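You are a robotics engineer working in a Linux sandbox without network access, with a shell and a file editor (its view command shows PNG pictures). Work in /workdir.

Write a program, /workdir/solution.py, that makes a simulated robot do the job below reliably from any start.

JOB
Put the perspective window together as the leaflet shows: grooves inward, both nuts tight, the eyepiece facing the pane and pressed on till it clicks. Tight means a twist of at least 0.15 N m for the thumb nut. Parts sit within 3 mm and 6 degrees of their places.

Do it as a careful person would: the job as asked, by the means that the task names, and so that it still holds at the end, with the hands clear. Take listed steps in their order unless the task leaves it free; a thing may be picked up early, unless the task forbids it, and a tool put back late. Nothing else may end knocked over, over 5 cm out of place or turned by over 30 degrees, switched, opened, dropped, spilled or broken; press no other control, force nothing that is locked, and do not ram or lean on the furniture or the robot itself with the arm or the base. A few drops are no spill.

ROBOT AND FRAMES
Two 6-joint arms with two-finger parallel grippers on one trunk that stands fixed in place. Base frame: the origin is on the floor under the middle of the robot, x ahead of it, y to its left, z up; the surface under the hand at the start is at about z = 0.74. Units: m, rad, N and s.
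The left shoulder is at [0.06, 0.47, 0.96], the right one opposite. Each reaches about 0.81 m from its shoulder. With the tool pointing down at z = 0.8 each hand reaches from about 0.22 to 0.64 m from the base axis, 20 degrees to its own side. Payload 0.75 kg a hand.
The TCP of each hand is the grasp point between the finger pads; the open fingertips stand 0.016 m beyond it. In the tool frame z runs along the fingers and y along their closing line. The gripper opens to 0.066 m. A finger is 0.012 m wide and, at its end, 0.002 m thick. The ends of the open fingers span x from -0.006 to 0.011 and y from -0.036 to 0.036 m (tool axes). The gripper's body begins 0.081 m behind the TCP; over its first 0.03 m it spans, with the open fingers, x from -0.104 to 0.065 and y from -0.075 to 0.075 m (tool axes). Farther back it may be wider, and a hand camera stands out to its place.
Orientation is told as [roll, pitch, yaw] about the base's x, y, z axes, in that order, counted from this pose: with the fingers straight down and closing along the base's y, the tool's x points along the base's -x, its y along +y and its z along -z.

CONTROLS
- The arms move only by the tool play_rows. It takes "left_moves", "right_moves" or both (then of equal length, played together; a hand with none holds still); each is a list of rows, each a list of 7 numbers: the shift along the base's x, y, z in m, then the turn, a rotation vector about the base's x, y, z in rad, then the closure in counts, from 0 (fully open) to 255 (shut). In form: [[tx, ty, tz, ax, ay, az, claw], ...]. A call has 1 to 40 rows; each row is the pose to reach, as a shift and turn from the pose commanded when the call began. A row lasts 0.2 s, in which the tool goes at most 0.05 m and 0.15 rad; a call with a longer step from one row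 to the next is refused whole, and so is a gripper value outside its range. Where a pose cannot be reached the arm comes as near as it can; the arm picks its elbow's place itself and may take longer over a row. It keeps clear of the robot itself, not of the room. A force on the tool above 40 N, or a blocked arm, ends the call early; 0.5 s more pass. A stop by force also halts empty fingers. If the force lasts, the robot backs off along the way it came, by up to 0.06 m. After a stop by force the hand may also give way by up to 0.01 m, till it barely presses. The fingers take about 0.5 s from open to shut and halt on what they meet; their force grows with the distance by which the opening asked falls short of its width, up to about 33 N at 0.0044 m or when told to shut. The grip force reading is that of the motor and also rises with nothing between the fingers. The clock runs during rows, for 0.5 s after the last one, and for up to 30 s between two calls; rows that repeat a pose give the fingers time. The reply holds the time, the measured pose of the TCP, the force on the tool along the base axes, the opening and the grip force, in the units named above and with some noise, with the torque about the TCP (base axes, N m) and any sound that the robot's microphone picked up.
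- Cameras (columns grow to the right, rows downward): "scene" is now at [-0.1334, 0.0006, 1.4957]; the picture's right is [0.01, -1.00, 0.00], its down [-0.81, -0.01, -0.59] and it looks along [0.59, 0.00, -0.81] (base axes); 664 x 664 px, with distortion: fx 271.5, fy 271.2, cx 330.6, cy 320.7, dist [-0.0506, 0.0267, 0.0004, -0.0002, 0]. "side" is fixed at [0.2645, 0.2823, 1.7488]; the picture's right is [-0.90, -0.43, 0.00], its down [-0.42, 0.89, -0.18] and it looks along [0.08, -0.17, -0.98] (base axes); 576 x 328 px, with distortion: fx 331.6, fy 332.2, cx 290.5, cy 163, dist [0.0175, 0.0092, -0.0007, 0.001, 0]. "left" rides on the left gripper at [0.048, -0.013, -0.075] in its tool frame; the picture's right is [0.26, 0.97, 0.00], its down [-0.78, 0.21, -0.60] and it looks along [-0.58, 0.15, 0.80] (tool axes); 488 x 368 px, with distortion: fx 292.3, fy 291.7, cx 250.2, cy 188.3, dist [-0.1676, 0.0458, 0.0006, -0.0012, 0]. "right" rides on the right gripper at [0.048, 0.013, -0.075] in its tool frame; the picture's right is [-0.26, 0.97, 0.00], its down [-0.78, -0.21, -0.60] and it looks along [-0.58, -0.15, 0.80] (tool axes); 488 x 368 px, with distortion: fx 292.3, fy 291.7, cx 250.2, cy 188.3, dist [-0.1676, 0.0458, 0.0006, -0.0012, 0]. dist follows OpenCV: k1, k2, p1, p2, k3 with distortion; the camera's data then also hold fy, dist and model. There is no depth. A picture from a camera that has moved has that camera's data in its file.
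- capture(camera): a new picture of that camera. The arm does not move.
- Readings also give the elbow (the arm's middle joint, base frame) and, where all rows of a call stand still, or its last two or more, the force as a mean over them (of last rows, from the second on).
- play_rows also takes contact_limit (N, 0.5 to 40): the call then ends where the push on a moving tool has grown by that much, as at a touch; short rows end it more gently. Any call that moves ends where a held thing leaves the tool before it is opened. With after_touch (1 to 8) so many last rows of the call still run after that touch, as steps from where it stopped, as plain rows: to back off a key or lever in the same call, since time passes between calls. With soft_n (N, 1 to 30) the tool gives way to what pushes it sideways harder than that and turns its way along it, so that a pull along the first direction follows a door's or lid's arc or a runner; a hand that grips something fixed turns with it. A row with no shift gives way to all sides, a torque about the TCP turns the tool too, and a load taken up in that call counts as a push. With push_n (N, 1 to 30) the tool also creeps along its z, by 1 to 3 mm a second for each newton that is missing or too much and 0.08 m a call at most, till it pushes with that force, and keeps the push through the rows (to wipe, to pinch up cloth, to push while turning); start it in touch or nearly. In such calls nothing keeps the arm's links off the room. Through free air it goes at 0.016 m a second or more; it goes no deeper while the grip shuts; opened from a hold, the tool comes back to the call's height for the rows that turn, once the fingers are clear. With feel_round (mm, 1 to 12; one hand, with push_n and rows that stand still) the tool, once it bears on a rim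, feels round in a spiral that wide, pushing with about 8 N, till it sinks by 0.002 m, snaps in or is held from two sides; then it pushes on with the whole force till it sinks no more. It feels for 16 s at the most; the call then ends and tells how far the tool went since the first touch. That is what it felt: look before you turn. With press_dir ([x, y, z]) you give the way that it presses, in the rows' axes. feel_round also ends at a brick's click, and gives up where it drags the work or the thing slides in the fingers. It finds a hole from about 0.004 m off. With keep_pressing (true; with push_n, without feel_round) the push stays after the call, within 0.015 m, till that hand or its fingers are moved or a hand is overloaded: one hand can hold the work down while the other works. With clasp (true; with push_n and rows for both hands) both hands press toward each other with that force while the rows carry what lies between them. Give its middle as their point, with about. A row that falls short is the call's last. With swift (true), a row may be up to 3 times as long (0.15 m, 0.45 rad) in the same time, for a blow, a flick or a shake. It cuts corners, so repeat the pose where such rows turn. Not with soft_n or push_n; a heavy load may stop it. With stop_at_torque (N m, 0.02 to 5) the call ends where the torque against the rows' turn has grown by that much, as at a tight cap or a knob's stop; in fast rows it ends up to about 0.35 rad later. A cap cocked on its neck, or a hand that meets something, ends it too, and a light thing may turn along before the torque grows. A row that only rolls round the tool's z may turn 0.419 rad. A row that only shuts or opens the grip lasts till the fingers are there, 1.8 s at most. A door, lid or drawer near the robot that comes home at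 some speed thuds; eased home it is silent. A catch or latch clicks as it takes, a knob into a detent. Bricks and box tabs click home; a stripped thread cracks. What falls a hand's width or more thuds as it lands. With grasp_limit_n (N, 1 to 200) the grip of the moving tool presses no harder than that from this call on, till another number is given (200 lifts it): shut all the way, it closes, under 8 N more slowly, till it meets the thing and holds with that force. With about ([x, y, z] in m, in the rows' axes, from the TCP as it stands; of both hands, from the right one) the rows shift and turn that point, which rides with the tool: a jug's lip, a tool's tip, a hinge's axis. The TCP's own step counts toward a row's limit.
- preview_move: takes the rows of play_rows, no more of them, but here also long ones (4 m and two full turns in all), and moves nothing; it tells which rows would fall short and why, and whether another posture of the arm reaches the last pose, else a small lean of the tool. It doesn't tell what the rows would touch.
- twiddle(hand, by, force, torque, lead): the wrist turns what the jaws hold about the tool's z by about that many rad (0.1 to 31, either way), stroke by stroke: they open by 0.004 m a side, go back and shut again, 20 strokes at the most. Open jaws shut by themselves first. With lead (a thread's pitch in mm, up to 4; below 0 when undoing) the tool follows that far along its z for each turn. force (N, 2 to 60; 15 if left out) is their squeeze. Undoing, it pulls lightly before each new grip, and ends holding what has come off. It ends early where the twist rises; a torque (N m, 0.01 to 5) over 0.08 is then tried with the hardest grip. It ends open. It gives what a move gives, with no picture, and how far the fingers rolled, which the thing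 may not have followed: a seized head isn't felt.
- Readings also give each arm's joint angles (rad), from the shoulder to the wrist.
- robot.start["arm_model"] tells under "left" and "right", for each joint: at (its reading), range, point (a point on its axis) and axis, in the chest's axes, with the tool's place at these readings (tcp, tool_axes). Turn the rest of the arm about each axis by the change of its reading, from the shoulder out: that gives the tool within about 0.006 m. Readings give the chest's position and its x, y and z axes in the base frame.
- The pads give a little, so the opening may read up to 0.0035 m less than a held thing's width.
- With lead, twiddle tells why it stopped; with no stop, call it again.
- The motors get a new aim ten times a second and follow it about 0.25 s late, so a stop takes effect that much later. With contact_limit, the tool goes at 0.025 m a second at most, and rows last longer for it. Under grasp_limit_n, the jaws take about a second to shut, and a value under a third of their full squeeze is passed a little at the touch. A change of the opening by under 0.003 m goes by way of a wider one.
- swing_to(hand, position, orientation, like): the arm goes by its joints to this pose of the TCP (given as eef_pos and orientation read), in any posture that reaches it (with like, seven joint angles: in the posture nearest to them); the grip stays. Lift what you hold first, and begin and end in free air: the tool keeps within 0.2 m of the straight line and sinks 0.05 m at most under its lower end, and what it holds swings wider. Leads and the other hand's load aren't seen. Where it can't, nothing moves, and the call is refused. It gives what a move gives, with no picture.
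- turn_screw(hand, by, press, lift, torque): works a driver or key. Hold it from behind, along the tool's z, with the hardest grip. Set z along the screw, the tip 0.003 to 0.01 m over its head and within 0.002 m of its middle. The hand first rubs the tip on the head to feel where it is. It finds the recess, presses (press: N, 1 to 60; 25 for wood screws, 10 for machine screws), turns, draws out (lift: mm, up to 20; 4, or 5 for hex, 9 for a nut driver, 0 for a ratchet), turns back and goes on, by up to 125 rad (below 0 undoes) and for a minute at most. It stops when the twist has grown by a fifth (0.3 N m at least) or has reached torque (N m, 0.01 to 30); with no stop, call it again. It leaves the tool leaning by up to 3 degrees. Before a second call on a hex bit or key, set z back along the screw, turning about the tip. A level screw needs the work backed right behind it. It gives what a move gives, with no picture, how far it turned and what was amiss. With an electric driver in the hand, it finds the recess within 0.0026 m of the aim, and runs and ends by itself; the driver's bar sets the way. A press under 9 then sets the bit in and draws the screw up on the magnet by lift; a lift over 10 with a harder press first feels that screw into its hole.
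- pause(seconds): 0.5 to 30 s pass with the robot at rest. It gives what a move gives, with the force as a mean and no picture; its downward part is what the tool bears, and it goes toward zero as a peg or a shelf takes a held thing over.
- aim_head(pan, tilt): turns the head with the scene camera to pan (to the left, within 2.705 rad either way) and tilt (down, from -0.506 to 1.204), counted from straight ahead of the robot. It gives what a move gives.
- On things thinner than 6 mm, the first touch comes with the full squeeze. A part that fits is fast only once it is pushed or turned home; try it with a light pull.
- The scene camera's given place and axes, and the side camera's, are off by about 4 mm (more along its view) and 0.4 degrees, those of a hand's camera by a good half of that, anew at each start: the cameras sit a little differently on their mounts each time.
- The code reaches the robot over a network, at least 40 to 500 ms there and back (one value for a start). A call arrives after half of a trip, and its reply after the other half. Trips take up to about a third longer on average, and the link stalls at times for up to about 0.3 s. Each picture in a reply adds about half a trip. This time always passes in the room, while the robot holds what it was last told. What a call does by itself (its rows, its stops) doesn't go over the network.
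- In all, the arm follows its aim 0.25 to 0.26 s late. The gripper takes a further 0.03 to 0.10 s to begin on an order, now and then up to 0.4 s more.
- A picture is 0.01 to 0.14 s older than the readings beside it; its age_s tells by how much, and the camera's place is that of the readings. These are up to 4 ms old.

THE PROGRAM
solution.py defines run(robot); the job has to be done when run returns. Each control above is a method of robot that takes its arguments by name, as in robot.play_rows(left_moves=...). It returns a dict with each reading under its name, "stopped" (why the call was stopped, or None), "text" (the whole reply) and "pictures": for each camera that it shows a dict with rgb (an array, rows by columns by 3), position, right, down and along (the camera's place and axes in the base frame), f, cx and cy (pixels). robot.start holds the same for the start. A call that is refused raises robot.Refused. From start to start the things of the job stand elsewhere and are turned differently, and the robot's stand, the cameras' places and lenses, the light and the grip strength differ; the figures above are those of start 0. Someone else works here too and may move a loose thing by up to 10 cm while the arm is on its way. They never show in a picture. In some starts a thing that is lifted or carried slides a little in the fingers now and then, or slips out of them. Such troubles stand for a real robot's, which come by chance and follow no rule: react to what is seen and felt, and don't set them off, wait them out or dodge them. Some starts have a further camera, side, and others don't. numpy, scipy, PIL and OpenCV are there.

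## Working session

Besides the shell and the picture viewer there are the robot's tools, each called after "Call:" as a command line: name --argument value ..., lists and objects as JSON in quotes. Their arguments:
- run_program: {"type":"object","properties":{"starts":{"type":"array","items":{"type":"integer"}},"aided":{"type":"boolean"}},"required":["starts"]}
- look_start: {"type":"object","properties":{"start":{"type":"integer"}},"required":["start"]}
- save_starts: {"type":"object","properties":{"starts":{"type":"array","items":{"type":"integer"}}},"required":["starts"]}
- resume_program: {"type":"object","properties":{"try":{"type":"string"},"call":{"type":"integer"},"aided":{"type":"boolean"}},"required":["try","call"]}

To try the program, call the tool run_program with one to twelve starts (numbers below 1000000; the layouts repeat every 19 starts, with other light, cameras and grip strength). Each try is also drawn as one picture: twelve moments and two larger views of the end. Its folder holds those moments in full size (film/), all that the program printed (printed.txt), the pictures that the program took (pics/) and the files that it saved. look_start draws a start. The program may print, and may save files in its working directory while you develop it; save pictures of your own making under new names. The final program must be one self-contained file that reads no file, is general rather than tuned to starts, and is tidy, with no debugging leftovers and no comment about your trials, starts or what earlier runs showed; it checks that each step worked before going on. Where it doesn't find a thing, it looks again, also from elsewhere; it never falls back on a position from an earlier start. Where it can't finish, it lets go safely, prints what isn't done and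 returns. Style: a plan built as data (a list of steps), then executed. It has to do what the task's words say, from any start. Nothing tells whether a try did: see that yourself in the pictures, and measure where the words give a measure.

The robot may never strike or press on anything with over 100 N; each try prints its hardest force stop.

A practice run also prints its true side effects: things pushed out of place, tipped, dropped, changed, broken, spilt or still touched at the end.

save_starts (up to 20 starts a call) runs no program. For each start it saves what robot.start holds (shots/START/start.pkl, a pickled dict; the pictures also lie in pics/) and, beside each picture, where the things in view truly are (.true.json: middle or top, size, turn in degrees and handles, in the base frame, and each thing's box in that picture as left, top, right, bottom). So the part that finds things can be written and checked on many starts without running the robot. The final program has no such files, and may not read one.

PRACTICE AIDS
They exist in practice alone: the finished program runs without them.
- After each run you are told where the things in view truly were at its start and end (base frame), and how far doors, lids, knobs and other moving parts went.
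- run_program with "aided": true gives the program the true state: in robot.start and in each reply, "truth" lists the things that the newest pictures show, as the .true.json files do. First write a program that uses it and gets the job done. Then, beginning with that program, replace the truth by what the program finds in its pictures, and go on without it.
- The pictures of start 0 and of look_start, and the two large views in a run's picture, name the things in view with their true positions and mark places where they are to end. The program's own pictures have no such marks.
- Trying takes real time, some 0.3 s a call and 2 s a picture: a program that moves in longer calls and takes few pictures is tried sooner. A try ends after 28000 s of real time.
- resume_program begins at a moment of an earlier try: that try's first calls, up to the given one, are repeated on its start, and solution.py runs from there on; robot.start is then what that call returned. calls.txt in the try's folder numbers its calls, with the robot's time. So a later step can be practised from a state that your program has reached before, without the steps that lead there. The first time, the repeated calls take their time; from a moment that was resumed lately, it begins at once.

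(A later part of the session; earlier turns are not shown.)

```bash
cd /workdir; cat src/09_job.py src/10_hands.py
```

```text
THINGS = ('leaflet', 'base', 'upright holder', 'pane holder', 'rail rest', 'rail', 'upright 1', 'upright 2', 'pane',
          'nut 1', 'nut 2', 'post', 'eyepiece')
KIT = {'upright 1': ('upright holder', flat(0, 0, 0.008, -np.pi / 2)), 'pane': ('pane holder', flat(0, 0, 0.006)),
       'upright 2': ('upright holder', flat(-0.055, 0, 0.008, -np.pi / 2)), 'rail': ('rail rest', flat(0, 0, 0.014))}
GUESSES = {'base': turned(2), 'upright': turned(4), 'post': turned(6, np.pi / 2), 'eyepiece': turned(10, np.pi)}
CREEP = (0.0015, 0.0001, 0.0015, 0.002, 0.025, 0.002)
SLIDE = (0.005, 0.0001, 0.012, 0.002, 0.1, 0.002)
SHOVE = (0.012, 0.012, 0, 0, 0, 0.1)
LOOKOUTS = [(spot, turn) for turn in (0.0, 0.8, -0.8) for spot in
            ((0.52, 0.36), (0.52, 0.08), (0.32, 0.15), (0.33, 0.45), (0.56, -0.12), (0.34, -0.1), (0.5, -0.4))]
PARKED = {'left': (0.3, 0.42, 1.08), 'right': (0.3, -0.42, 1.08)}


class Job:
    def __init__(self, robot):
        self.robot, self.world = robot, World(THINGS)
        self.arms = {side: Arm(self, side) for side in SIDES}
        self.shaken, self.table, self.fitted, self.dismissed = set(), None, {}, []
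        self.done, self.failures, self.upset = set(), Counter(), False
        self.chance, self.setbacks = np.random.default_rng(0), 0
        for name, (holder, m) in KIT.items():
            self.world.put(name, holder, m, (0.001, 0.001, 0.0003, 0.008, 0.008, 0.015))
        self.note(robot.start)
        self.lens_bias, self.views = {}, {side: View(side, robot.start['pictures'][side]) for side in SIDES}
        for side in SIDES:
            tool, given = forward(side, self.world.readings[side]), self.views[side].given
            self.world.mounts[side] = pose(LENS[side], tool[:3, :3].T @ given[:3, :3])
            self.lens_bias[side] = given[:3, 3] - apply(tool, LENS[side])
        for arm in self.arms.values():
            arm.relax()

    def whim(self, shape=None):
        """Chance costs that grow with the failures of a step, so that it is not tried the same way each time."""
        return self.chance.random(shape) * 0.3 * self.setbacks

    def note(self, reply):
        self.reply = reply
        for side in SIDES:
            axes = Rotation.from_euler('xyz', reply[side + '_orientation']).as_matrix() @ FINGERS_DOWN
            self.read(side, pose(reply[side + '_eef_pos'], axes))
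            self.world.widths[side] = reply[side + '_width']

    def read(self, side, tool):
        q = solve(side, tool)
        moved = abs(q - self.world.readings.get(side, q)).max()
        self.world.loosen(side, np.sqrt(moved) * np.array([4, 6, 8, 10, 10, 10]) * 1e-4)
        self.world.readings[side] = q

    def call(self, control, **arguments):
        reply = getattr(self.robot, control)(**arguments)
        self.note(reply)
        self.shaken |= {side for side in SIDES if side + '_moves' in arguments or arguments.get('hand') == side}
        return reply

    def picture(self, camera):
        return self.take_in(camera, self.robot.capture(camera=camera)['pictures'][camera])

    def take_in(self, camera, picture):
        view = View(camera, picture)
        if camera in SIDES:
            self.read(camera, pose(-self.lens_bias[camera]) @ view.given @ inv(self.world.mounts[camera]))
        self.world.new_picture()
        return view

    def follow(self, view, thing, share=1.0, closely=False):
        """Matches a thing against a picture and takes that in. A close look also tries its other turns."""
        world, turns = self.world, GUESSES.get(thing.kind, turned(1))[:None if closely else 1]
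        if thing.vague and not closely:
            return None
        if closely and thing.parent is None:
            world.loosen(thing.name, (0.002, 0.002, 0, 0, 0, 0.1 if len(turns) > 4 else 0.01))
        tried = [(world.match(view, thing.name, turn), turn, 0.03 * (k == 0)) for k, turn in enumerate(turns)]
        found, turn, _ = max(tried, key=lambda t: merit(t[0]) + t[2] if t[0] else -1)
        if found and found['spread'] > 5 and thing.parent not in SIDES and (share < 0.55 or found['fit'] < 0.5):
            return None
        if found and thing.parent in SIDES and (found['fit'] < 0.65 or not thing.small):
            found = self.widely(view, thing, found, world.where(thing.parent), SLIDE, 0.72 if thing.small else 0.6)
        elif found and thing.parent is None and not thing.vague and found['fit'] < 0.65 and share > 0.55:
            found = self.widely(view, thing, found, world.where(thing.name), SHOVE, 0.7, turn)
        if not recognised(found):
            return None
        thing.vague = False
        world.turn(thing.name, turn)
        world.accept(view, thing.name, found)
        return found

    def widely(self, view, thing, found, about, sigma, least, turn=np.eye(4)):
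        """A thing may have slid or been shoved; the match that allows for it is taken where it is clearly better."""
        world, cov = self.world, self.world.cov.copy()
        world.unsettle(thing.name, about, sigma)
        moved = world.match(view, thing.name, turn)
        if recognised(moved) and moved['fit'] > max(found['fit'] + 0.08, least):
            print('   MOVED', thing.name, between(inv(world.eye(view)[0]) @ world.where(thing.name) @ turn, moved['pose']) * 1000, round(found['fit'], 2), round(moved['fit'], 2))
            return moved
        world.cov = cov
        return found

    def chart(self, view):
        chart = Chart(view, self.world.eye(view)[0])
        for side in SIDES:
            balls, own = hand_balls(self.world.widths[side]), side == view.camera
            points = balls[:, None, :3] + balls[:, None, 3:] * np.vstack([np.eye(3), -np.eye(3)])
            parts = np.where(balls[:, 2] < -0.07, 0, np.sign(balls[:, 1]))
            for part in (1, -1) if own else (1, -1, 0):
                chart.cover(apply(self.world.where(side), points[parts == part].reshape(-1, 3)), 0.003 if own else 0.02)
            elbow, wrist, tool, _ = chain(side, self.arms[side].joints)
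            for a, b in () if own else ((SHOULDER[side], elbow), (elbow, wrist), (wrist, apply(tool, -0.12 * UP))):
                chart.cover(np.linspace(a, b, 8), 0.06)
        return chart

    def gone(self, chart, thing):
        """Whether the bare table shows where a thing should be."""
        world = self.world
        if thing.parent in SIDES or thing.kind in ('pane', 'leaflet'):
            return False
        m, jac = world.relative(world.eye(chart.view), world.frame(thing.name))
        blur = np.sqrt(np.trace((jac @ world.cov @ jac.T)[:3, :3]) / 2) + norm(m[:3, 3]) / chart.view.focal[0]
        return chart.bare(apply(world.where(thing.name), thing.core)) > 0.15 + 3 * blur / np.median(np.ptp(thing.core, axis=0))

    def find(self, chart, name):
        """Searches a picture for a missing thing with what rides on it."""
        world, view, thing = self.world, chart.view, self.world.things[name]
        group = [(t, inv(world.where(name)) @ world.where(t.name)) for t in world.things.values() if t is thing or t.parent == name]
        options, sigma = [], (0.005, 0.005, 0.0002, 0.002, 0.002, 0.06)
        for m, score in chart.search(sorted(group, key=lambda member: member[0] is not thing), self.table):
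            world.put(name, None, m, sigma)
            found = world.match(view, name)
            options.append((score + (merit(found) if found else 0), m))
        world.lose(name)
        score, m = max(options, key=lambda option: option[0], default=(0, None))
        if score > (0.7 if view.camera == 'scene' else 0.95 if thing.small else 1.4):
            world.put(name, None, m, sigma)
            thing.vague = thing.kind in ('post', 'eyepiece')
            self.follow(view, thing)
        return [round(float(o[0]), 2) for o in options]

    def search(self, chart):
        world, covered = self.world, set()
        if self.table is None:
            self.table = chart.patch('table').equations
            world.put('leaflet', None, chart.leaflet(self.table), np.zeros(6))
        for points in self.dismissed:
            chart.cover(points, 0.003)
        for name in world.unfound():
            chart.back = inv(world.eye(chart.view)[0])
            for thing in set(world.known()) - covered:
                covered.add(thing)
                for box in thing.shape.boxes:
                    chart.cover(apply(world.where(thing.name), list(itertools.product(*zip(*box)))), 0.003)
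            self.find(chart, name)

    def look(self, camera, closely=None, overview=False):
        """Takes a picture, follows the known things in it and searches it for the missing ones.

        Gives the matches of those that were recognised. In an overview the large things have to be among them.
        """
        world, view = self.world, self.picture(camera)
        while self.shaken:
            side = self.shaken.pop()
            for thing in world.carried(side):
                world.unsettle(thing.name, world.where(side), CREEP)
        shares = world.in_sight(view)
        plainest = sorted(shares, key=lambda t: (t.parent in SIDES, t.parent is not None, -shares[t] ** 2 * len(t.shape.marks)))
        seen = {t.name: self.follow(view, t, shares[t], t.name == closely) for t in plainest if shares[t] > 0.1}
        seen = {name: found for name, found in seen.items() if found}
        chart, at_work = self.chart(view), not overview and not world.missing()
        gone = [t.name for t in world.known() if chart.reliable and t.name not in seen and self.gone(chart, t)]
        if overview:
            gone += [t.name for t in shares if t.parent is None and not t.small and shares[t] > 0.7 and t.name not in seen]
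        for name in {name if world.root(name) in seen else world.root(name) for name in gone}:
            self.lose(name)
        if gone and at_work:
            raise Trouble('the %s is not where it was' % gone[0])
        if chart.reliable:
            self.search(chart)
        return seen

    def lose(self, name):
        self.world.lose(name)
        self.fitted = {seat: part for seat, part in self.fitted.items() if part != name}

    def survey(self):
        """Looks over the table from the head, sets the hands' cameras by the base, and looks on till nothing is missing."""
        world = self.world
        for side in SIDES:
            self.park(side)
        self.look('scene', overview=True)
        for side in SIDES:
            if world.things['base'].found and not world.carried(side):
                self.park(MATE[side])
                if not any('base' in self.inspect(side, 'base', side, closely=True, afresh=k > 0) for k in range(3)):
                    raise Trouble('the base is not recognised')
                self.inspect(side, 'base', side)
        for (x, y), turn in LOOKOUTS:
            if not world.missing():
                return
            side, spot = 'left' if y > 0 else 'right', np.array([x, y, TABLE])
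            postures = self.viewpoints(side, spot, (0.3, 0.36), [turn])
            postures = postures[forward(side, postures)[:, 2, 3] > TABLE + 0.2]
            if len(postures):
                self.park(MATE[side])
                self.arms[side].travel(forward(side, postures[strain(postures).argmin()]), tail=(0, 0))
                self.look(side)
        if world.missing():
            raise Trouble('cannot find the ' + ' and the '.join(world.missing()))

    def park(self, side):
        if norm(self.arms[side].tool[:3, 3] - PARKED[side]) > 0.06:
            self.arms[side].travel(pose(PARKED[side], tool_axes(0.0)), tail=())

    def go(self, side, target, claw=None, **options):
        """Travels to a pose; the other arm makes way if it has to."""
        goal = solve(side, target)
        if self.world.clearance(side, goal, obstacles=())[0] < 0.015 or self.arms[side].route(goal, detours=0) is None:
            self.park(MATE[side])
        self.arms[side].travel(target, claw, **options)

    def viewpoints(self, side, spot, distances=(0.15, 0.2, 0.26, 0.34), turns=np.arange(-1.5, 1.6, 0.5)):
        """Postures from which a hand's camera looks at a spot."""
        mount, toward, tools = self.world.mount(side), bearing(spot - SHOULDER[side]), []
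        for turn, lean in itertools.product(turns, (-0.3, 0.0, 0.3, 0.6)):
            for axes in (tool_axes(toward + turn, lean), tool_axes(toward + turn + np.pi, -lean - 0.9)):
                ray = axes @ mount[:3, :3] @ [0, -0.2, 1]
                tools += [pose(spot - ray / norm(ray) * far - axes @ mount[:3, 3], axes) for far in distances]
        postures = solve(side, np.array(tools))
        return postures[slack(postures) > 0.03]

    def inspect(self, side, name, against, spot=(0, 0, 0), other=None, closely=False, afresh=False):
        """Looks at a spot of a thing from where that tells most about its pose against a hand or another thing."""
        world, arm = self.world, self.arms[side]
        postures = np.vstack([arm.joints, self.viewpoints(side, apply(world.where(name), spot))])
        postures = postures[world.clearance(side, postures, other=other) > 0.025]
        if afresh:
            postures = postures[norm(postures - arm.joints) > 0.4]
        postures = postures[::1 + len(postures) // 60]
        costs = [np.sqrt(world.foresee(self.views[side], q, name, against) @ [1, 1, 0.3, 0.002, 0.002, 0.002])
                 * (1 + 0.06 * norm(q - arm.joints)) for q in postures]
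        for q in postures[np.argsort(costs)[:8]]:
            there = abs(q - arm.joints).max() < 1e-6
            if there or arm.route(q) is not None:
                if not there:
                    arm.travel(forward(side, q), tail=(0, 0))
                return self.look(side, name if closely else None)
        return {}


# ---------------------------------------------------------------- taking hold

LEANS = np.arange(-0.9, 0.91, 0.15)


@dataclass
class Handling:
    """How a kind of part is held and put in."""
    height: float  # where it is pinched, above its foot
    depth: float  # and how far beyond the TCP
    width: float
    sides: int  # from how many sides it can be pinched
    turns: int  # in how many turns it fits its seat
    lift: float  # how deep it stands in its holder
    entry: float  # how far above its seat it first touches
    corner: tuple = (0.0, 0.0)  # the corner of its foot that goes in first
    tilt: float = 0.0  # by how much that corner is tipped down
    push: float = 3.0  # the force that sends it home

    @property
    def gape(self):
        return self.width + 0.024

    @property
    def corners(self):
        return np.unique([(a * self.corner[0], b * self.corner[1], 0.0) for a in (1, -1) for b in (1, -1)], axis=0)

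    def holds(self):
        """Tool poses in the part's frame."""
        return np.array([pose((0, 0, self.height), tool_axes(2 * np.pi * k / self.sides, lean)) @ pose((0, 0, -self.depth))
                         for k in range(self.sides) for lean in LEANS])


HANDLING = {'upright': Handling(0.108, 0.002, 0.020, 4, 1, 0.014, TENON, (0.0065, 0.0065), 0.16, 10),
            'pane': Handling(0.09, 0.004, 0.004, 2, 2, 0.020, 0.120, (0.0725, 0), 0.06),
            'rail': Handling(0.005, 0.006, 0.020, 2, 2, 0.0, 0.021),
            'nut': Handling(0.0115, 0.009, 0.025, 10, 10, 0.0, 0.011),
            'post': Handling(0.036, 0.005, 0.016, 4, 4, 0.0, TENON, (0.005, 0.005), 0.2, 10),
            'eyepiece': Handling(0.029, 0.008, 0.006, 2, 2, 0.0, 0.010, push=8)}
SEATS = {'first upright': ('upright', flat(-MORTISE_X, MORTISE_Y, BASE_TOP - TENON)),
         'second upright': ('upright', flat(MORTISE_X, MORTISE_Y, BASE_TOP - TENON, np.pi)),
         'pane': ('pane', flat(0, MORTISE_Y, BASE_TOP)),
         'rail': ('rail', flat(0, MORTISE_Y, BASE_TOP - TENON + UPRIGHT_TOP)),
         'first nut': ('nut', flat(STUD_X - MORTISE_X, MORTISE_Y, BASE_TOP - TENON + UPRIGHT_TOP + RAIL_THICK)),
         'second nut': ('nut', flat(MORTISE_X - STUD_X, MORTISE_Y, BASE_TOP - TENON + UPRIGHT_TOP + RAIL_THICK)),
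         'post': ('post', flat(0, SIGHT_Y, BASE_TOP - TENON)),
         'eyepiece': ('eyepiece', flat(0, SIGHT_Y, BASE_TOP - TENON + POST_TOP))}
PORTABLE = ('nut', 'post', 'eyepiece')


def claw_for(width):
    return int(np.clip(255 * (1 - width / OPEN), 0, 255))


def hover_height(kind):
    """How far above its hold the hand is clear of the part."""
    return np.max(SHAPES[kind].boxes, (0, 1))[2] - HANDLING[kind].height + 0.035


def hand_gaps(tools, width, obstacles):
    """For each tool pose, the least gap between the hand and the table or an obstacle."""
    balls = hand_balls(width)
    centres = apply_each(tools, balls[:, :3])
    gaps = centres[..., 2] - TABLE
    for shape, m in obstacles:
        near = norm(tools[..., :3, 3] - m[:3, 3]) < np.abs(shape.boxes).max() * 1.8 + 0.2
        gaps[near] = np.minimum(gaps[near], shape.distance(apply(inv(m), centres[near])))
    return (gaps - balls[:, 3]).min(-1)


def reach_costs(side, tools, heights):
    return np.max([strain(solve(side, raised(tools, h))) for h in heights], 0)


def standing_costs(kind, side, places, obstacles):
    """The cost of each hold (last axis) for taking up or setting down a part at each place."""
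    how = HANDLING[kind]
    tools = places[..., None, :, :] @ how.holds
    costs = 0.5 * reach_costs(side, tools, (0, hover_height(kind))) + 0.7 * (1 + tools[..., 2, 2])
    some = np.isfinite(costs)
    gaps = np.min([hand_gaps(raised(tools[some], h), how.gape, obstacles) for h in (0, 0.025)], 0)
    costs[some] += np.where(gaps > -0.001, 0, np.inf)
    return costs


def tipped(corner, tilt):
    """The turn about a corner of a part's foot that makes it the lowest one."""
    return pose(corner, rot(np.cross(UP, corner) / max(norm(corner), 1e-9) * tilt)) @ pose(-corner)


@functools.cache
def crowding(seat):
    """For each turn and hold, a cost for how near the hand comes to what has been built by then."""
    (kind, place), home = SEATS[seat], flat(0, 0, TABLE)
    how, built = HANDLING[kind], [('base', np.eye(4)), *list(SEATS.values())[:list(SEATS).index(seat)]]

    def gaps(part, heights):
        tools = (home @ place @ turned(how.turns) @ part)[:, None] @ how.holds
        return np.min([hand_gaps(raised(tools, h), how.gape, [(SHAPES[k], home @ m) for k, m in built]) for h in heights], 0)

    way_in = how.entry + np.array([0, 0.02, 0.04])
    least = np.minimum(gaps(np.eye(4), [0, *way_in]), np.max([gaps(tipped(c, how.tilt), way_in) for c in how.corners], 0))
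    return np.where(least > -0.001, 40 * (min(least.max(), 0.012) - least).clip(0), np.inf)


def seating_costs(seat, side, bases):
    """The cost of each turn and hold (last two axes) for putting a part in, with the base at each pose."""
    kind, place = SEATS[seat]
    how = HANDLING[kind]
    tools = (place @ turned(how.turns))[:, None] @ how.holds
    lean = 1 + tools[..., 2, 2]
    if kind == 'nut':
        straight = reach_costs(side, bases @ pose(place[:3, 3] + 0.02 * UP, FINGERS_DOWN), (0, how.entry + 0.012))
        return np.where(lean < 1e-6, straight[..., None, None], np.inf)
    costs, usable = np.zeros(bases.shape[:-2] + lean.shape) + lean + crowding(seat), np.isfinite(crowding(seat))
    costs[..., usable] += reach_costs(side, bases[..., None, :, :] @ tools[usable], (0, how.entry + 0.015))
    return costs


def loose_parts(job, kind):
    return [t.name for t in job.world.known() if t.kind == kind and t.name not in job.fitted.values()]


def pick(job, name, side, hold):
    world, arm, thing = job.world, job.arms[side], job.world.things[name]
    how, before, rest = HANDLING[thing.kind], world.where(name), thing.parent
    job.go(side, raised(before @ hold, hover_height(thing.kind)), claw_for(how.gape))
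    seen = job.look(side, name if rest is None else None)
    if name not in seen and rest not in seen:
        raise Trouble('the %s is not recognised from above' % name)
    if norm(between(before, world.where(name))[3:]) > 0.3:
        raise Trouble('the %s is turned otherwise than it seemed' % name)
    arm.glide(raised(world.where(name) @ hold, 0.002))
    arm.settle(world.where(name) @ hold, 0.0012)
    arm.grip(255, grasp_limit_n=200)
    if not holding(arm, thing.kind):
        raise Trouble('the fingers did not close on the %s' % name)
    world.unsettle(name, arm.tool, (0.0007, 0.002, 0.0005, 0.02, 0.01, 0.03))
    world.hand_over(name, side)
    # Flat pads put a part midway between them and square to them.
    world.fuse(lambda: world.relative(world.frame(name), world.frame(side)), hold,
               np.diag(1 / np.square([1, 0.0005, 1, 0.01, 10, 10 if thing.kind == 'nut' else 0.01])))
    if rest:
        world.loosen(world.root(rest), (0.002, 0.002, 0, 0, 0, 0.02))
    arm.rise(0.025 + (how.entry if rest == 'base' else how.lift))
    job.look(side)
    keep_hold(job, name)


def holding(arm, kind):
    return abs(arm.width - HANDLING[kind].width + 0.001) < min(0.003, HANDLING[kind].width / 2)


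def keep_hold(job, name):
    thing = job.world.things[name]
    if not holding(job.arms[thing.parent], thing.kind):
        job.world.lose(name)
        raise Trouble('the %s has slipped out of the fingers' % name)


def set_down(job, name, place):
    world, thing = job.world, job.world.things[name]
    arm, how = job.arms[thing.parent], HANDLING[thing.kind]

    def tool_at(height):
        return raised(place, height) @ inv(world.where(name)) @ arm.tool

    job.go(arm.side, tool_at(0.025))
    keep_hold(job, name)
    job.look(arm.side)
    arm.work([(tool_at(0.004), FREE, 4), (tool_at(-0.001), -1.5 * UP, 5)])
    arm.grip(claw_for(how.gape))
    m = world.where(name)
    world.put(name, None, flat(*m[:2, 3], TABLE, yaw_of(m)), (0.002, 0.002, 0.0002, 0.002, 0.002, 0.05))
    arm.rise(hover_height(thing.kind))
```

```bash
cd /workdir; cat src/11_fitting.py
```

```text
# ---------------------------------------------------------------- putting in

STROKE = 2.75  # the last joint swings this far to either side
THREADED = 0.0085  # a nut that stands less than this above its seat has taken the thread
SNUG, TIGHT = 0.15, 0.27
SEATED = (0.0006, 0.0006, 0.003, 0.02, 0.02, 0.03)


class Fitting:
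    """Leads a held part into its seat. Poses of the part are given in the seat's frame."""

    def __init__(self, job, name, seat, home, corner):
        self.job, self.world, self.name, self.seat, self.home = job, job.world, name, seat, home
        thing = self.world.things[name]
        self.arm, self.kind, self.how = job.arms[thing.parent], thing.kind, HANDLING[thing.kind]
        self.ends = np.outer((1, -1), (STUD_SPREAD * (thing.kind in ('pane', 'rail')), 0, 0))
        self.force, self.clicked = FREE, False
        self.corner, self.way = corner, corner / max(norm(corner), 1e-9)

    @property
    def frame(self):
        return self.world.where('base') @ self.home

    @property
    def place(self):
        """Where the leading corner is, from where it belongs."""
        return apply(inv(self.frame) @ self.world.where(self.name), self.corner) - self.corner

    @property
    def point(self):
        return apply(inv(self.arm.tool) @ self.world.where(self.name), self.corner)

    def effort(self):
        """How awkward this way in is for the arm."""
        arm = self.arm
        postures = solve(arm.side, np.array([self.over(0.03), self.over(0), self.tool_at(FREE)]))
        if self.kind == 'nut':
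            return 9 * abs(postures[1, 5] + 2.4)
        gap = self.world.clearance(arm.side, postures, load=(), other=()).min()
        return (min(strain(postures[1:]).max(), 9) - 30 * min(slack(postures[1:]).min(), 0)
                + 0.15 * abs(postures[0] - arm.joints).max() + 100 * max(0.012 - gap, 0) + 20 * (gap < -0.002))

    def tool_at(self, place, tilt=0.0):
        return self.frame @ pose(place) @ tipped(self.corner, tilt) @ inv(self.world.where(self.name)) @ self.arm.tool

    def over(self, gap):
        return self.tool_at((self.how.entry + gap) * UP - 0.003 * self.way, self.how.tilt)

    def move(self, place, tilt, force, rows):
        force = self.frame[:3, :3] @ force
        reply = self.arm.work([(self.tool_at(place, tilt), force, rows)], self.point, self.force)
        self.force, self.clicked = force, self.clicked or 'snap' in str(reply.get('heard'))
        print('     at', self.place * 1000, rel(self.job, self.name, self.home)[3:], reply.get('heard', ''))
        if reply['stopped']:
            raise Trouble('the %s would not go in: %s' % (self.name, reply['stopped']))

    def watch(self):
        """Looks at part and base from both hands, and from elsewhere if they do not show."""
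        job, arm, mate = self.job, self.arm, MATE[self.arm.side]
        keep_hold(job, self.name)
        seen = {**job.look(arm.side), **job.look(mate)}
        for _ in range(3):
            print(brief(seen, self.name, 'base'), self.place * 1000, rel(self.job, self.name, self.home)[3:], self.world.doubt('base', self.name) * 1000)
            if {self.name, 'base'} <= set(seen) and self.world.doubt('base', self.name)[:3].max() < 0.001:
                return
            ahead = solve(arm.side, np.array([arm.tool, self.over(0), self.tool_at(FREE)]))
            seen.update(job.inspect(mate, self.name, 'base', other=ahead, afresh=True))
        raise Trouble('the %s and the base are not seen well enough' % self.name)

    def approach(self):
        job, arm = self.job, self.arm
        job.go(arm.side, forward(arm.side, arm.lifted(solve(arm.side, self.over(0)), 0.03)))
        keep_hold(job, self.name)
        job.look(arm.side)
        ahead = solve(arm.side, np.array([arm.tool, self.over(0), self.tool_at(FREE)]))
        if self.name not in job.inspect(MATE[arm.side], self.name, 'base', other=ahead):
            self.watch()

    def hold_at(self, target, point):
        """Settles a point of the tool at a target, which is worked out anew after each look."""
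        for _ in range(3):
            self.arm.settle(target(), 0.0008, point)
            self.force = FREE
            self.watch()
            if norm(apply(self.arm.tool, point) - apply(target(), point)) < 0.0014:
                return

    def line_up(self):
        self.arm.glide(self.over(0.005))
        self.hold_at(lambda: self.over(0.003), self.point)

    def enter(self):
        """Sets the leading corner in, slides it to the wall and brings the part upright. Tells whether it is in."""
        how, mouth = self.how, self.how.entry * UP
        self.move(mouth - 0.003 * self.way - 0.001 * UP, how.tilt, -1.5 * UP, 5)
        for push in (0.3, 0.8, 1.3, 1.8):
            if self.place[2] < how.entry - 0.003 and self.place @ self.way > -0.001:
                break
            self.move(mouth - 0.003 * UP, how.tilt, push * self.way - 2 * UP, 4)
        if self.place[2] > how.entry - 0.002:
            return False
        aside, depth = self.place * (1, 1, 0), 0.006
        if self.kind == 'pane':
            # The far corner has a groove of its own to find.
            aside, depth = 0.002 * self.way, 2 * how.corner[0] * how.tilt
            far = apply(inv(self.arm.tool) @ self.world.where(self.name), -self.corner)
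            self.hold_at(lambda: self.tool_at(aside + mouth - (depth - 0.003) * UP, how.tilt), far)
            self.move(aside + mouth - (depth + 0.005) * UP, how.tilt, -1.5 * UP, 6)
            if not self.is_in():
                return False
            aside, depth = FREE, depth + 0.005
        if how.tilt:
            self.move(aside + mouth - depth * UP, 0, -2 * UP, 10)
        return self.is_in()

    def is_in(self):
        self.touched()
        self.watch()
        ends = apply(inv(self.frame) @ self.world.where(self.name), self.ends)
        print('   ends', (ends - self.ends).ravel() * 1000)
        return ends[:, 2].max() < self.how.entry - 0.002 and norm((ends - self.ends)[:, :2]).max() < 0.006

    def touched(self):
        """The base is light and what stands on it has play."""
        self.world.loosen('base', (0.002, 0.002, 0, 0, 0, 0.015))
        for name in self.job.fitted.values():
            self.world.loosen(name, (0.0005, 0.0005, 0, 0.012, 0.012, 0.01))

    def back_off(self):
        self.move(self.place * (1, 1, 0) + (self.how.entry + 0.008) * UP, 0, FREE, 8)
        self.touched()

    def send_home(self):
        aside = self.place * (1, 1, 0)
        self.move(aside, 0, -2 * UP, 4 + int(self.how.entry / 0.005))
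        self.move(aside, 0, -self.how.push * UP, 4)
        self.move(self.place, 0, FREE, 4)
        if self.place[2] > 0.003:
            raise Trouble('the %s did not go home' % self.name)

    def push_in(self):
        for _ in range(6):
            self.line_up()
            if self.enter():
                return self.send_home()
            self.back_off()
        raise Trouble('the %s does not enter' % self.name)

    def start_thread(self):
        """Slips the nut over its stud and gives it a first turn."""
        for _ in range(6):
            self.line_up()
            self.move(0.010 * UP, 0, -1.5 * UP, 5)
            for push in (2.5, 4):
                if self.place[2] > THREADED - 0.001:
                    self.move(0.007 * UP, 0, -push * UP, 4)
            if norm(self.place[:2]) < 0.003 and self.place[2] < THREADED:
                self.leave(0.0055, fast=True)
                self.arm.roll(STROKE)
                return self.arm.relax()
            self.back_off()
        raise Trouble('the nut does not go over its stud')

    def leave(self, height=0.0, fast=False):
        """The part belongs to the base from now on. One that is fast on it will not be pulled at again."""
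        self.touched()
        self.world.put(self.name, 'base', raised(self.home, height), SEATED)
        if fast:
            self.job.fitted[self.seat] = self.name

    def put_in(self):
        self.approach()
        if self.kind == 'nut':
            self.start_thread()
        else:
            self.push_in()
            if self.kind == 'eyepiece' and not self.clicked:
                raise Trouble('the eyepiece has not clicked')
            self.leave(fast=self.clicked)
        self.arm.grip(claw_for(self.how.gape))
        self.arm.rise(hover_height(self.kind))
        check_seat(self.job, self.name, self.home, MATE[self.arm.side], THREADED if self.kind == 'nut' else 0.0025)
        self.job.fitted[self.seat] = self.name


def check_seat(job, name, seat, side, proud=0.0025):
    """Makes sure with a hand's camera that a part sits in its place, or at most so much above it."""
    world = job.world
    seen = job.look(side)
    for afresh in (False, True):
        if name not in seen:
            job.park(MATE[side])
            seen = job.inspect(side, name, 'base', afresh=afresh)
    off = between(world.where('base') @ seat, world.where(name))
    print('   sits', brief(seen, name, 'base'), off * 1000)
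    turn = off[3:5] if world.things[name].kind == 'nut' else off[3:]
    if name not in seen or norm(off[:2]) > 0.0025 or off[2] > proud or norm(turn) > 0.08:
        raise Trouble('the %s does not sit in its place' % name)
    world.constrain('base', name, seat, (0.0004, 0.0004, 0.0004 if proud < THREADED else 1, 0.02, 0.02, 0.02))


def tighten(job, seat):
    """Turns a nut down stroke by stroke. The hand presses on it meanwhile, so that the base cannot turn along."""
    world, name, place = job.world, job.fitted[seat], SEATS[seat][1]
    side = min(SIDES, key=lambda side: seating_costs(seat, side, world.where('base')).min())
    arm, claw, snug = job.arms[side], claw_for(0.038), False

    def wound_back():
        q = solve(side, pose(apply(world.where('base') @ place, 0.023 * UP), FINGERS_DOWN))
        return forward(side, np.r_[q[:5], -STROKE])

    job.go(side, raised(wound_back(), 0.02), claw_for(HANDLING['nut'].gape))
    if name not in job.look(side) and name not in job.inspect(MATE[side], name, 'base'):
        raise Trouble('the %s is not seen on its stud' % name)
    arm.glide(raised(wound_back(), 0.002))
    for stroke in range(16):
        if norm(wound_back()[:3, 3] - arm.tool[:3, 3]) > 0.002:
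            arm.settle(wound_back(), 0.0015, tries=3)
        arm.grip(255, grasp_limit_n=200)
        if not holding(arm, 'nut'):
            raise Trouble('the fingers did not close on the %s' % name)
        arm.work([(arm.tool, -12 * UP, 4)])
        if snug:
            reply = arm.roll(arm.aim[5] + 1.9, 0.05, stop_at_torque=TIGHT)
        else:
            reply = arm.roll(STROKE, stop_at_torque=SNUG)
        print('     stroke', stroke, snug, (arm.tool[:3, 3] - wound_back()[:3, 3]) * 1000, arm.joints[5], reply[side + '_torque'], reply[side + '_force'], reply.get('heard', ''))
        if not reply['stopped']:
            arm.relax()
        arm.grip(claw)
        tight, snug = snug and 'torque' in str(reply['stopped']), bool(reply['stopped'])
        if tight:
            world.loosen('base', (0.002, 0.002, 0, 0, 0, 0.015))
            world.put(name, 'base', place, SEATED)
            arm.rise(hover_height('nut'))
            return check_seat(job, name, place, MATE[side])
        arm.roll(-STROKE)
    raise Trouble('the %s does not get tight' % name)
```

```bash
cd /workdir; cat src/12_layout.py src/13_plan.py dev/full.py dev/build.sh dev/ed.py
```

```text
# ---------------------------------------------------------------- making room and bringing things within reach

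BASE_HALF = np.array([0.105, 0.078])


def slide(start, ends, shares):
    """Poses of the base (share, end) on its straight way over the table."""
    shares = np.reshape(shares, (-1, 1))
    x, y = (start[i, 3] + shares * (ends[..., i, 3] - start[i, 3]) for i in (0, 1))
    return flat(x, y, TABLE, yaw_of(start) + shares * wrap(yaw_of(ends) - yaw_of(start)))


def base_gaps(bases, points):
    """Distance of each point from the base's outline, for each pose of the base."""
    local = (points[:, :2] - bases[..., None, :2, 3]) @ bases[..., :2, :2]
    return norm((abs(local) - BASE_HALF).clip(0))


def footprint(world, name):
    points = apply(world.where(name), world.things[name].shape.skin(0.02))
    return np.unique(points[:, :2].round(2), axis=0)


def strangers(job):
    """What stands on the table apart from the base."""
    return [t for t in job.world.known() if job.world.root(t.name) != 'base' and t.parent not in SIDES]


def work_costs(job, bases):
    """How hard the remaining steps are with the base at each pose."""
    world, total = job.world, np.zeros(len(bases))
    for seat in sorted(set(SEATS) - set(job.fitted), key=lambda seat: SEATS[seat][0] != 'nut'):
        kind, some, options = SEATS[seat][0], total < 6, []
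        for side in SIDES:
            taking = np.min([standing_costs(kind, side, world.where(name), world.obstacles([name])) if world.things[name].parent not in SIDES
                             else np.zeros(len(HANDLING[kind].holds)) for name in loose_parts(job, kind)], 0)
            taking = np.minimum(taking, 0.5) if kind in PORTABLE else taking
            if np.isfinite(taking).any():
                options.append((seating_costs(seat, side, bases[some]) + taking).min((1, 2)))
        total[some] += np.min(options, 0) if options else np.inf
    return total


def choose_stand(job):
    """Where the base should stand, or None if it stands well enough."""
    world, now = job.world, job.world.where('base')
    x, y, yaw = grid((0.3, 0.54, 0.02), (-0.2, 0.21, 0.025), (0, 6.2, np.pi / 12)).T
    bases = flat(x, y, TABLE, yaw)
    swing = abs(wrap(yaw - yaw_of(now)))
    costs = 0.7 + 3 * norm(bases[:, :2, 3] - now[:2, 3]) + 0.3 * swing + 0.4 * (swing > 1.3)
    overhang = -inset(job.table, apply_each(bases, grid((-1, 2, 2), (-1, 2, 2), (0, 1)) * [*BASE_HALF, 0])).min(1)
    costs += np.where(overhang > 0.025, np.inf, 15 * (overhang + 0.015).clip(0))
    for thing in strangers(job):
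        some, points = np.isfinite(costs), footprint(world, thing.name)
        gaps = base_gaps(slide(now, bases[some], np.linspace(0.15, 1, 6)), points).min((0, 2))
        if thing.kind in PORTABLE:
            costs[some] += 0.5 * (gaps < 0.035)
        else:
            least = min(0.02, base_gaps(now, points).min() - 0.003)
            costs[some] += np.where(gaps < least, np.inf, 20 * (0.04 - gaps).clip(0))
    some = np.isfinite(costs)
    bases = np.concatenate([[now], bases[some]])
    costs = np.r_[0, costs[some]] + work_costs(job, np.concatenate([[now], pose((0.012, 0, 0)) @ bases[1:]]))
    if not np.isfinite(costs.min()):
        raise Trouble('there is no place for the base from which the parts are within reach')
    print('stand', costs[0], costs.min(), bases[costs.argmin()][:2, 3] * 1000, np.degrees(yaw_of(bases[costs.argmin()])))
    return bases[costs.argmin()] if costs.argmin() else None


@dataclass
class Pinch:
    """How the shut fingers of one hand bear on an edge of the base."""
    side: str
    line: np.ndarray  # a frame on the base, whose y axis runs out through both fingertips
    reach: float  # where on that axis the edge is
    swivel: float
    lean: float

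    def tools(self, bases, gap):
        tools = bases @ self.line @ pose((0, self.reach + np.sign(self.reach) * gap, 0.011))
        tools[..., :3, :3] = tool_axes(bearing(tools[..., :3, 3] - SHOULDER[self.side]) + self.swivel, self.lean)
        return tools @ pose(-0.016 * UP)


def choose_pinch(job, goal):
    """How two hands can slide the base toward a goal: the pose reached and the two pinches."""
    world, now, options = job.world, job.world.where('base'), []
    others = world.obstacles(['base'] + [t.name for t in strangers(job) if t.kind in PORTABLE])

    def cost(pinch, way):
        tools = pinch.tools(way, 0.01)
        gap = hand_gaps(raised(tools, 0.01), 0, [(shape, raised(m, 0.01)) for shape, m in others]).min()
        if gap < 0.003 or hand_gaps(raised(tools[:1], 0.01), 0, [(SHAPES['base'], raised(now, 0.01))]) < -0.003:
            return np.inf
        return reach_costs(pinch.side, tools, (0, 0.05)).max() + abs(pinch.lean - 0.35) + 0.3 * abs(pinch.swivel) + 40 * max(0.01 - gap, 0)

    for share, k, offset in itertools.product((1, 0.8, 0.6, 0.45, 0.3), range(4), (0, 0.7, -0.7)):
        way, line = slide(now, goal, np.linspace(0, share, 5))[:, 0], turned(4)[k] @ pose((offset * BASE_HALF[k % 2], 0, 0))
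        slant = 1 - (way @ line)[:, 1, 1].min()
        total = 3 * (1 - share) + slant + 0.4 * abs(offset)
        if slant < 0.7 and total < min([option[0] for option in options], default=np.inf):
            pinches = [min((Pinch(side, line, sign * BASE_HALF[1 - k % 2], swivel, lean) for swivel in (0, 0.6, -0.6)
                            for lean in (0.15, 0.35, 0.55, 0.75)), key=lambda pinch: cost(pinch, way))
                       for side, sign in zip(SIDES, (1, -1))]
            left, right = (solve(pinch.side, pinch.tools(way[::2], 0)) for pinch in pinches)
            if all(world.clearance('left', a, 0, obstacles=(), other=[b]) > -0.005 for a, b in zip(left, right)):
                options.append((total + sum(cost(pinch, way) for pinch in pinches), way[-1], pinches))
    if not np.isfinite(min([option[0] for option in options], default=np.inf)):
        raise Trouble('the hands cannot get at the base to move it')
    return min(options, key=lambda option: option[0])[1:]


def slide_base(job, end, pinches):
    """Pinches the base between the shut fingers of both hands and slides it over the table."""
    world, line = job.world, pinches[0].line

    def both(bases, gaps, **options):
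        paths = {p.side: [p.tools(m, gap) for m, gap in zip(bases, gaps)] for p in pinches}
        rows = {side + '_moves': [[*map(float, m[:3, 3] - path[0][:3, 3]), *map(float, rotvec(m @ inv(path[0]))), 255]
                                  for m in path[1:]] for side, path in paths.items()}
        return job.call('play_rows', **rows, **options)

    def felt():
        left, right = (apply(job.arms[side].tool, 0.016 * UP) for side in SIDES)
        return flat(*(left + right)[:2] / 2, TABLE, bearing(left - right) - np.pi / 2) @ inv(line)

    for p in pinches:
        job.arms[p.side].travel(raised(p.tools(world.where('base'), 0.012), 0.05), 0)
    if not [side for side in SIDES if 'base' in job.look(side)] and 'base' not in job.look('scene'):
        raise Trouble('the base is not recognised from above')
    now = world.where('base')
    for p in pinches:
        job.arms[p.side].grip(255)
        job.arms[p.side].glide(raised(p.tools(now, 0.01), 0.003))
        job.arms[p.side].settle(p.tools(now, 0.01), 0.003, tries=2)
        if job.arms[p.side].tool[2, 3] > p.tools(now, 0.01)[2, 3] + 0.007:
            raise Trouble('the fingers do not get down beside the base')
    both([now] * 4, (0.01, 0.007, 0.004, 0.004))
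    both([now] * 7, [0] * 7, clasp=True, push_n=5)
    for _ in range(3):
        miss = between(felt(), end)
        print('   felt', felt()[:2, 3] * 1000, round(np.degrees(yaw_of(felt()))), miss[[0, 1, 5]] * 1000, np.array([apply(a.tool, 0.016 * UP)[2] for a in job.arms.values()]) * 1000)
        far = norm(miss[:2]) + 0.1 * abs(miss[5])
        if far < 0.008:
            break
        way = slide(felt(), end, np.r_[np.linspace(0, 1, min(int(far / 0.01) + 3, 37)), 1, 1])[:, 0]
        if both(way, [0] * len(way), clasp=True, push_n=5)['stopped']:
            break
    now = felt()
    both([raised(now, h) for h in (0, 0, 0, 0, 0.01, 0.025, 0.04, 0.05)], (0, 0.008, 0.016) + (0.024,) * 5)
    world.put('base', None, now, (0.007, 0.007, 0.0002, 0.002, 0.002, 0.06))
    for arm in job.arms.values():
        arm.relax()
    for side in SIDES:
        job.park(MATE[side])
        job.inspect(side, 'base', side)


def move_part(job, name, bases, seats):
    """Sets a small part down where it is out of the way of the base and easy to take to one of the seats."""
    world, kind = job.world, job.world.things[name].kind
    spots = grid((0.2, 0.62, 0.025), (-0.5, 0.51, 0.025), (TABLE, 1))
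    others = np.vstack([footprint(world, t.name) for t in strangers(job) if t.name != name])
    room = np.minimum(cdist(spots[:, :2], others).min(1), base_gaps(bases, spots).min(0))
    free = (room > 0.05) & (inset(job.table, spots) > 0.035)
    spots, room = spots[free], room[free]
    places = flat(spots[:, :1], spots[:, 1:2], TABLE, np.arange(0, 6.2, np.pi / 4))
    base = 0.5 * norm(spots - world.where(name)[:3, 3]) + 8 * (0.09 - room).clip(0)
    taking = {side: standing_costs(kind, side, world.where(name), world.obstacles([name])) for side in SIDES}
    later = {side: np.min([seating_costs(seat, side, bases[-1]).min(0) for seat in seats], 0) for side in SIDES}
    reach = {side: 0.5 * reach_costs(side, places[:, :, None] @ HANDLING[kind].holds, (0, hover_height(kind))) for side in SIDES}
    onward = np.min([(reach[side] + later[side]).min(-1) for side in SIDES], 0).clip(0, 4)
    costs = np.array([reach[side] + 2 * taking[side] + (base[:, None] + onward)[..., None] for side in SIDES])
    obstacles = world.obstacles([name])
    for k in np.argsort(costs, None)[:300]:
        s, spot, turn, hold = np.unravel_index(k, costs.shape)
        tool = places[spot, turn] @ HANDLING[kind].holds[hold]
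        if np.isfinite(costs.flat[k]) and hand_gaps(tool[None], HANDLING[kind].gape, obstacles)[0] > -0.001:
            print('move', name, SIDES[s], places[spot, turn][:2, 3] * 1000, costs.flat[k], onward[spot, turn])
            pick(job, name, SIDES[s], HANDLING[kind].holds[hold])
            return set_down(job, name, places[spot, turn])
    raise Trouble('there is no way to move the %s' % name)


def examine(job, name):
    """A close look at a part from the nearer hand; what only seemed to be that part is dismissed."""
    world, thing = job.world, job.world.things[name]
    for side in sorted(SIDES, key=lambda side: norm(world.where(name)[:3, 3] - SHOULDER[side])):
        job.park(MATE[side])
        if name in job.inspect(side, name, side, (0, 0, HANDLING[thing.kind].height), closely=True):
            return
    if thing.vague:
        job.dismissed.append(apply(world.where(name), thing.core))
    world.lose(name)
    raise Trouble('the %s is not recognised from close by' % name)


def stand_base(job):
    """Brings the base to where the hands can do the remaining steps."""
    world = job.world
    for _ in range(6):
        goal = choose_stand(job)
        if goal is None:
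            return
        end, pinches = choose_pinch(job, goal)
        way = slide(world.where('base'), goal, np.linspace(0, 1, 10))[:, 0]
        tips = np.concatenate([p.tools(slide(way[0], end, np.linspace(0, 1, 8))[:, 0], gap) for p in pinches for gap in (0, 0.02)])
        for thing in [t for t in strangers(job) if t.kind in PORTABLE]:
            m = world.where(thing.name)
            if base_gaps(way[1:], m[None, :3, 3]).min() < 0.04 or hand_gaps(raised(tips, 0.03), 0, [(thing.shape, raised(m, 0.03))]).min() < 0.015:
                examine(job, thing.name)
                move_part(job, thing.name, way, [seat for seat in SEATS if SEATS[seat][0] == thing.kind and seat not in job.fitted])
        for side in SIDES:
            job.park(side)
        slide_base(job, end, pinches)
    raise Trouble('the base does not get to where it is needed')


# ---------------------------------------------------------------- the steps

def best_carry(job, name, seat):
    """The easiest way to take a part to a seat: cost, hand and hold."""
    world, kind = job.world, SEATS[seat][0]
    costs = np.array([standing_costs(kind, side, world.where(name), world.obstacles([name]))
                      + seating_costs(seat, side, world.where('base')).min(0) for side in SIDES])
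    side, hold = np.unravel_index((costs + job.whim(costs.shape)).argmin(), costs.shape)
    return costs.min(), SIDES[side], HANDLING[kind].holds[hold]


def fetch(job, seat):
    """Gets a part for the seat into a hand, by way of the table if it has to."""
    world, kind = job.world, SEATS[seat][0]
    for name in loose_parts(job, kind):
        if world.things[name].parent in SIDES:
            return name
    if not work_costs(job, world.where('base')[None])[0] < 4:
        stand_base(job)
    name = min(loose_parts(job, kind), key=lambda name: (min(best_carry(job, name, seat)[0], 9), norm(world.where(name)[:2, 3])))
    for _ in range(3):
        examine(job, name)
        cost, side, hold = best_carry(job, name, seat)
        print('carry', name, side, round(cost, 2), hold[:3, 2])
        if cost < (1.8 if kind in PORTABLE else np.inf):
            pick(job, name, side, hold)
            return name
        if kind not in PORTABLE:
            break
        move_part(job, name, world.where('base')[None], [seat])
    raise Trouble('the %s cannot be taken to its place' % name)


def fit(job, seat):
    kind, place = SEATS[seat]
    if seat not in job.fitted:
        name, how = fetch(job, seat), HANDLING[kind]
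        ways = [Fitting(job, name, seat, home, corner)
                for home in place @ turned(40 if kind == 'nut' else how.turns) for corner in how.corners]
        min(ways, key=lambda way: way.effort() + job.whim()).put_in()


def clear_hands(job):
    for side in SIDES:
        job.park(side)


def recover(job):
    """Draws the hands back from whatever went wrong and finds what has gone missing."""
    world = job.world
    for side, arm in job.arms.items():
        for thing in world.carried(side):
            if not holding(arm, thing.kind):
                world.lose(thing.name)
        arm.relax()
        load = world.carried(side)
        if not load and arm.tool[2, 3] < TABLE + 0.2:
            arm.grip(claw_for(arm.width + 0.012))
        height = TABLE + 0.2 - min([arm.tool[2, 3]] + [world.where(t.name)[2, 3] for t in load])
        if height > 0:
            arm.play([arm.aim_for(arm.lifted(arm.joints, h)) for h in np.arange(0.01, height + 0.01, 0.01)])
        world.loosen(side, 0.4 * JOINT_ERROR)
    for thing in world.known():
        if thing.parent is None:
            world.loosen(thing.name, (0.003, 0.003, 0, 0, 0, 0.02))
    job.survey()


@dataclass(frozen=True)
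class Step:
    title: str
    action: callable
    seat: str = None
    attempts: int = 6


PLAN = [Step('find the parts', Job.survey),
        Step('set the base within reach', stand_base),
        Step('stand the first upright in the base', fit, 'first upright'),
        Step('stand the second upright in the base', fit, 'second upright'),
        Step('slide the pane down the grooves', fit, 'pane'),
        Step('lay the rail over the studs', fit, 'rail'),
        Step('start the first nut', fit, 'first nut'),
        Step('tighten the first nut', tighten, 'first nut'),
        Step('start the second nut', fit, 'second nut'),
        Step('tighten the second nut', tighten, 'second nut'),
        Step('stand the post in the base', fit, 'post'),
        Step('press the eyepiece on', fit, 'eyepiece'),
        Step('take the hands away', clear_hands)]


def pending(job):
    """The steps still to do; a step whose part has left its seat is among them again."""
    job.done = {step for step in job.done if step.seat is None or step.seat in job.fitted}
    return [step for step in PLAN if step not in job.done]


def attempt(job, step):
    job.setbacks = job.failures[step]
    try:
        if job.upset:
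            recover(job)
        job.upset = False
        if step == pending(job)[0]:
            step.action(job, *[step.seat] if step.seat else [])
            job.done.add(step)
    except (Trouble, job.robot.Refused) as trouble:
        print('%s: %s' % (step.title, trouble))
        job.upset = True
        job.failures[step] += 1


def run(robot):
    job = Job(robot)
    while pending(job):
        step = pending(job)[0]
        if job.failures[step] == step.attempts:
            print('not done:', ', '.join(step.title for step in pending(job)))
            return
        attempt(job, step)
    print('The perspective window is put together.')
import time as _t
def truthline(job):
    try: t=truths(job.robot.capture(camera='scene')['truth'])
    except Exception as e: return 'no truth'
    if 'base' not in t: return 'no base'
    out=f"base {t['base'][:2,3]*1000} {np.degrees(yaw_of(t['base'])):.0f} est {between(t['base'],job.world.where('base'))[[0,1,5]]*1000}"
    for seat in list(job.fitted)[-1:]:
        k,m=SEATS[seat]; c=[between(t['base']@m,v) for n,v in t.items() if n.rstrip(' 12')==k]
        if c: d=min(c,key=lambda d:norm(d[:3])); out+=f" {seat} {d[:3]*1000} {np.degrees(d[5]):.0f}"
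    return out
def run(robot):
  t0=_t.time()
  try:
    job=restore(robot,*CK[:2]) if CK else Job(Counted(robot))
    if CK:
        job.done={s for s in PLAN if s.title in getattr(job,'done',()) or not hasattr(job,'failures') and (s.seat in job.fitted or s in PLAN[:2])}; job.failures=Counter(); job.upset=getattr(job,'upset',False)
    while pending(job):
        step=pending(job)[0]; k=PLAN.index(step)
        if job.failures[step]>=ATTEMPTS or k>STOP: break
        d,f=job.done,job.failures; job.done,job.failures={s.title for s in d},None; checkpoint(job,str(k)); job.done,job.failures=d,f
        attempt(job,step); print('**',step.title,step in job.done,truthline(job),f'real {_t.time()-t0:.0f} cpu {_t.process_time():.0f}')
    print('not done' if pending(job) else 'The perspective window is done',k,'t',job.reply['t'])
  finally: savelog()
STOP=99; ATTEMPTS=3
#!/bin/bash
# build.sh script [checkpoint file]  -> solution.py (dev build)
cd /workdir; cat src/*.py dev/aid.py $1 > solution.py
python - "$2" <<'P' >> solution.py
import sys,zlib,base64,re
f=sys.argv[1]
print('CK=',repr((base64.b85encode(zlib.compress(open(f,'rb').read())),int(re.search(r'ck_(\d+)_',f)[1]),re.search(r'ck_\d+_(.*)\.pkl',f)[1])) if f else None)
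P
python -c "import solution"
def sub(f,a,b):
    import glob
    f=glob.glob('/workdir/src/'+f+'*')[0] if f[:2].isdigit() else f
    s=open(f).read(); assert s.count(a)==1,(f,a,s.count(a)); open(f,'w').write(s.replace(a,b))
def cut(f,a,b,new):
    """replace from the start of a up to (not including) b"""
    import glob
    f=glob.glob('/workdir/src/'+f+'*')[0] if f[:2].isdigit() else f
    s=open(f).read(); assert s.count(a)==1,(f,a,s.count(a)); i=s.index(a); j=s.index(b,i+len(a)) if b else len(s)
    open(f,'w').write(s[:i]+new+s[j:])
```

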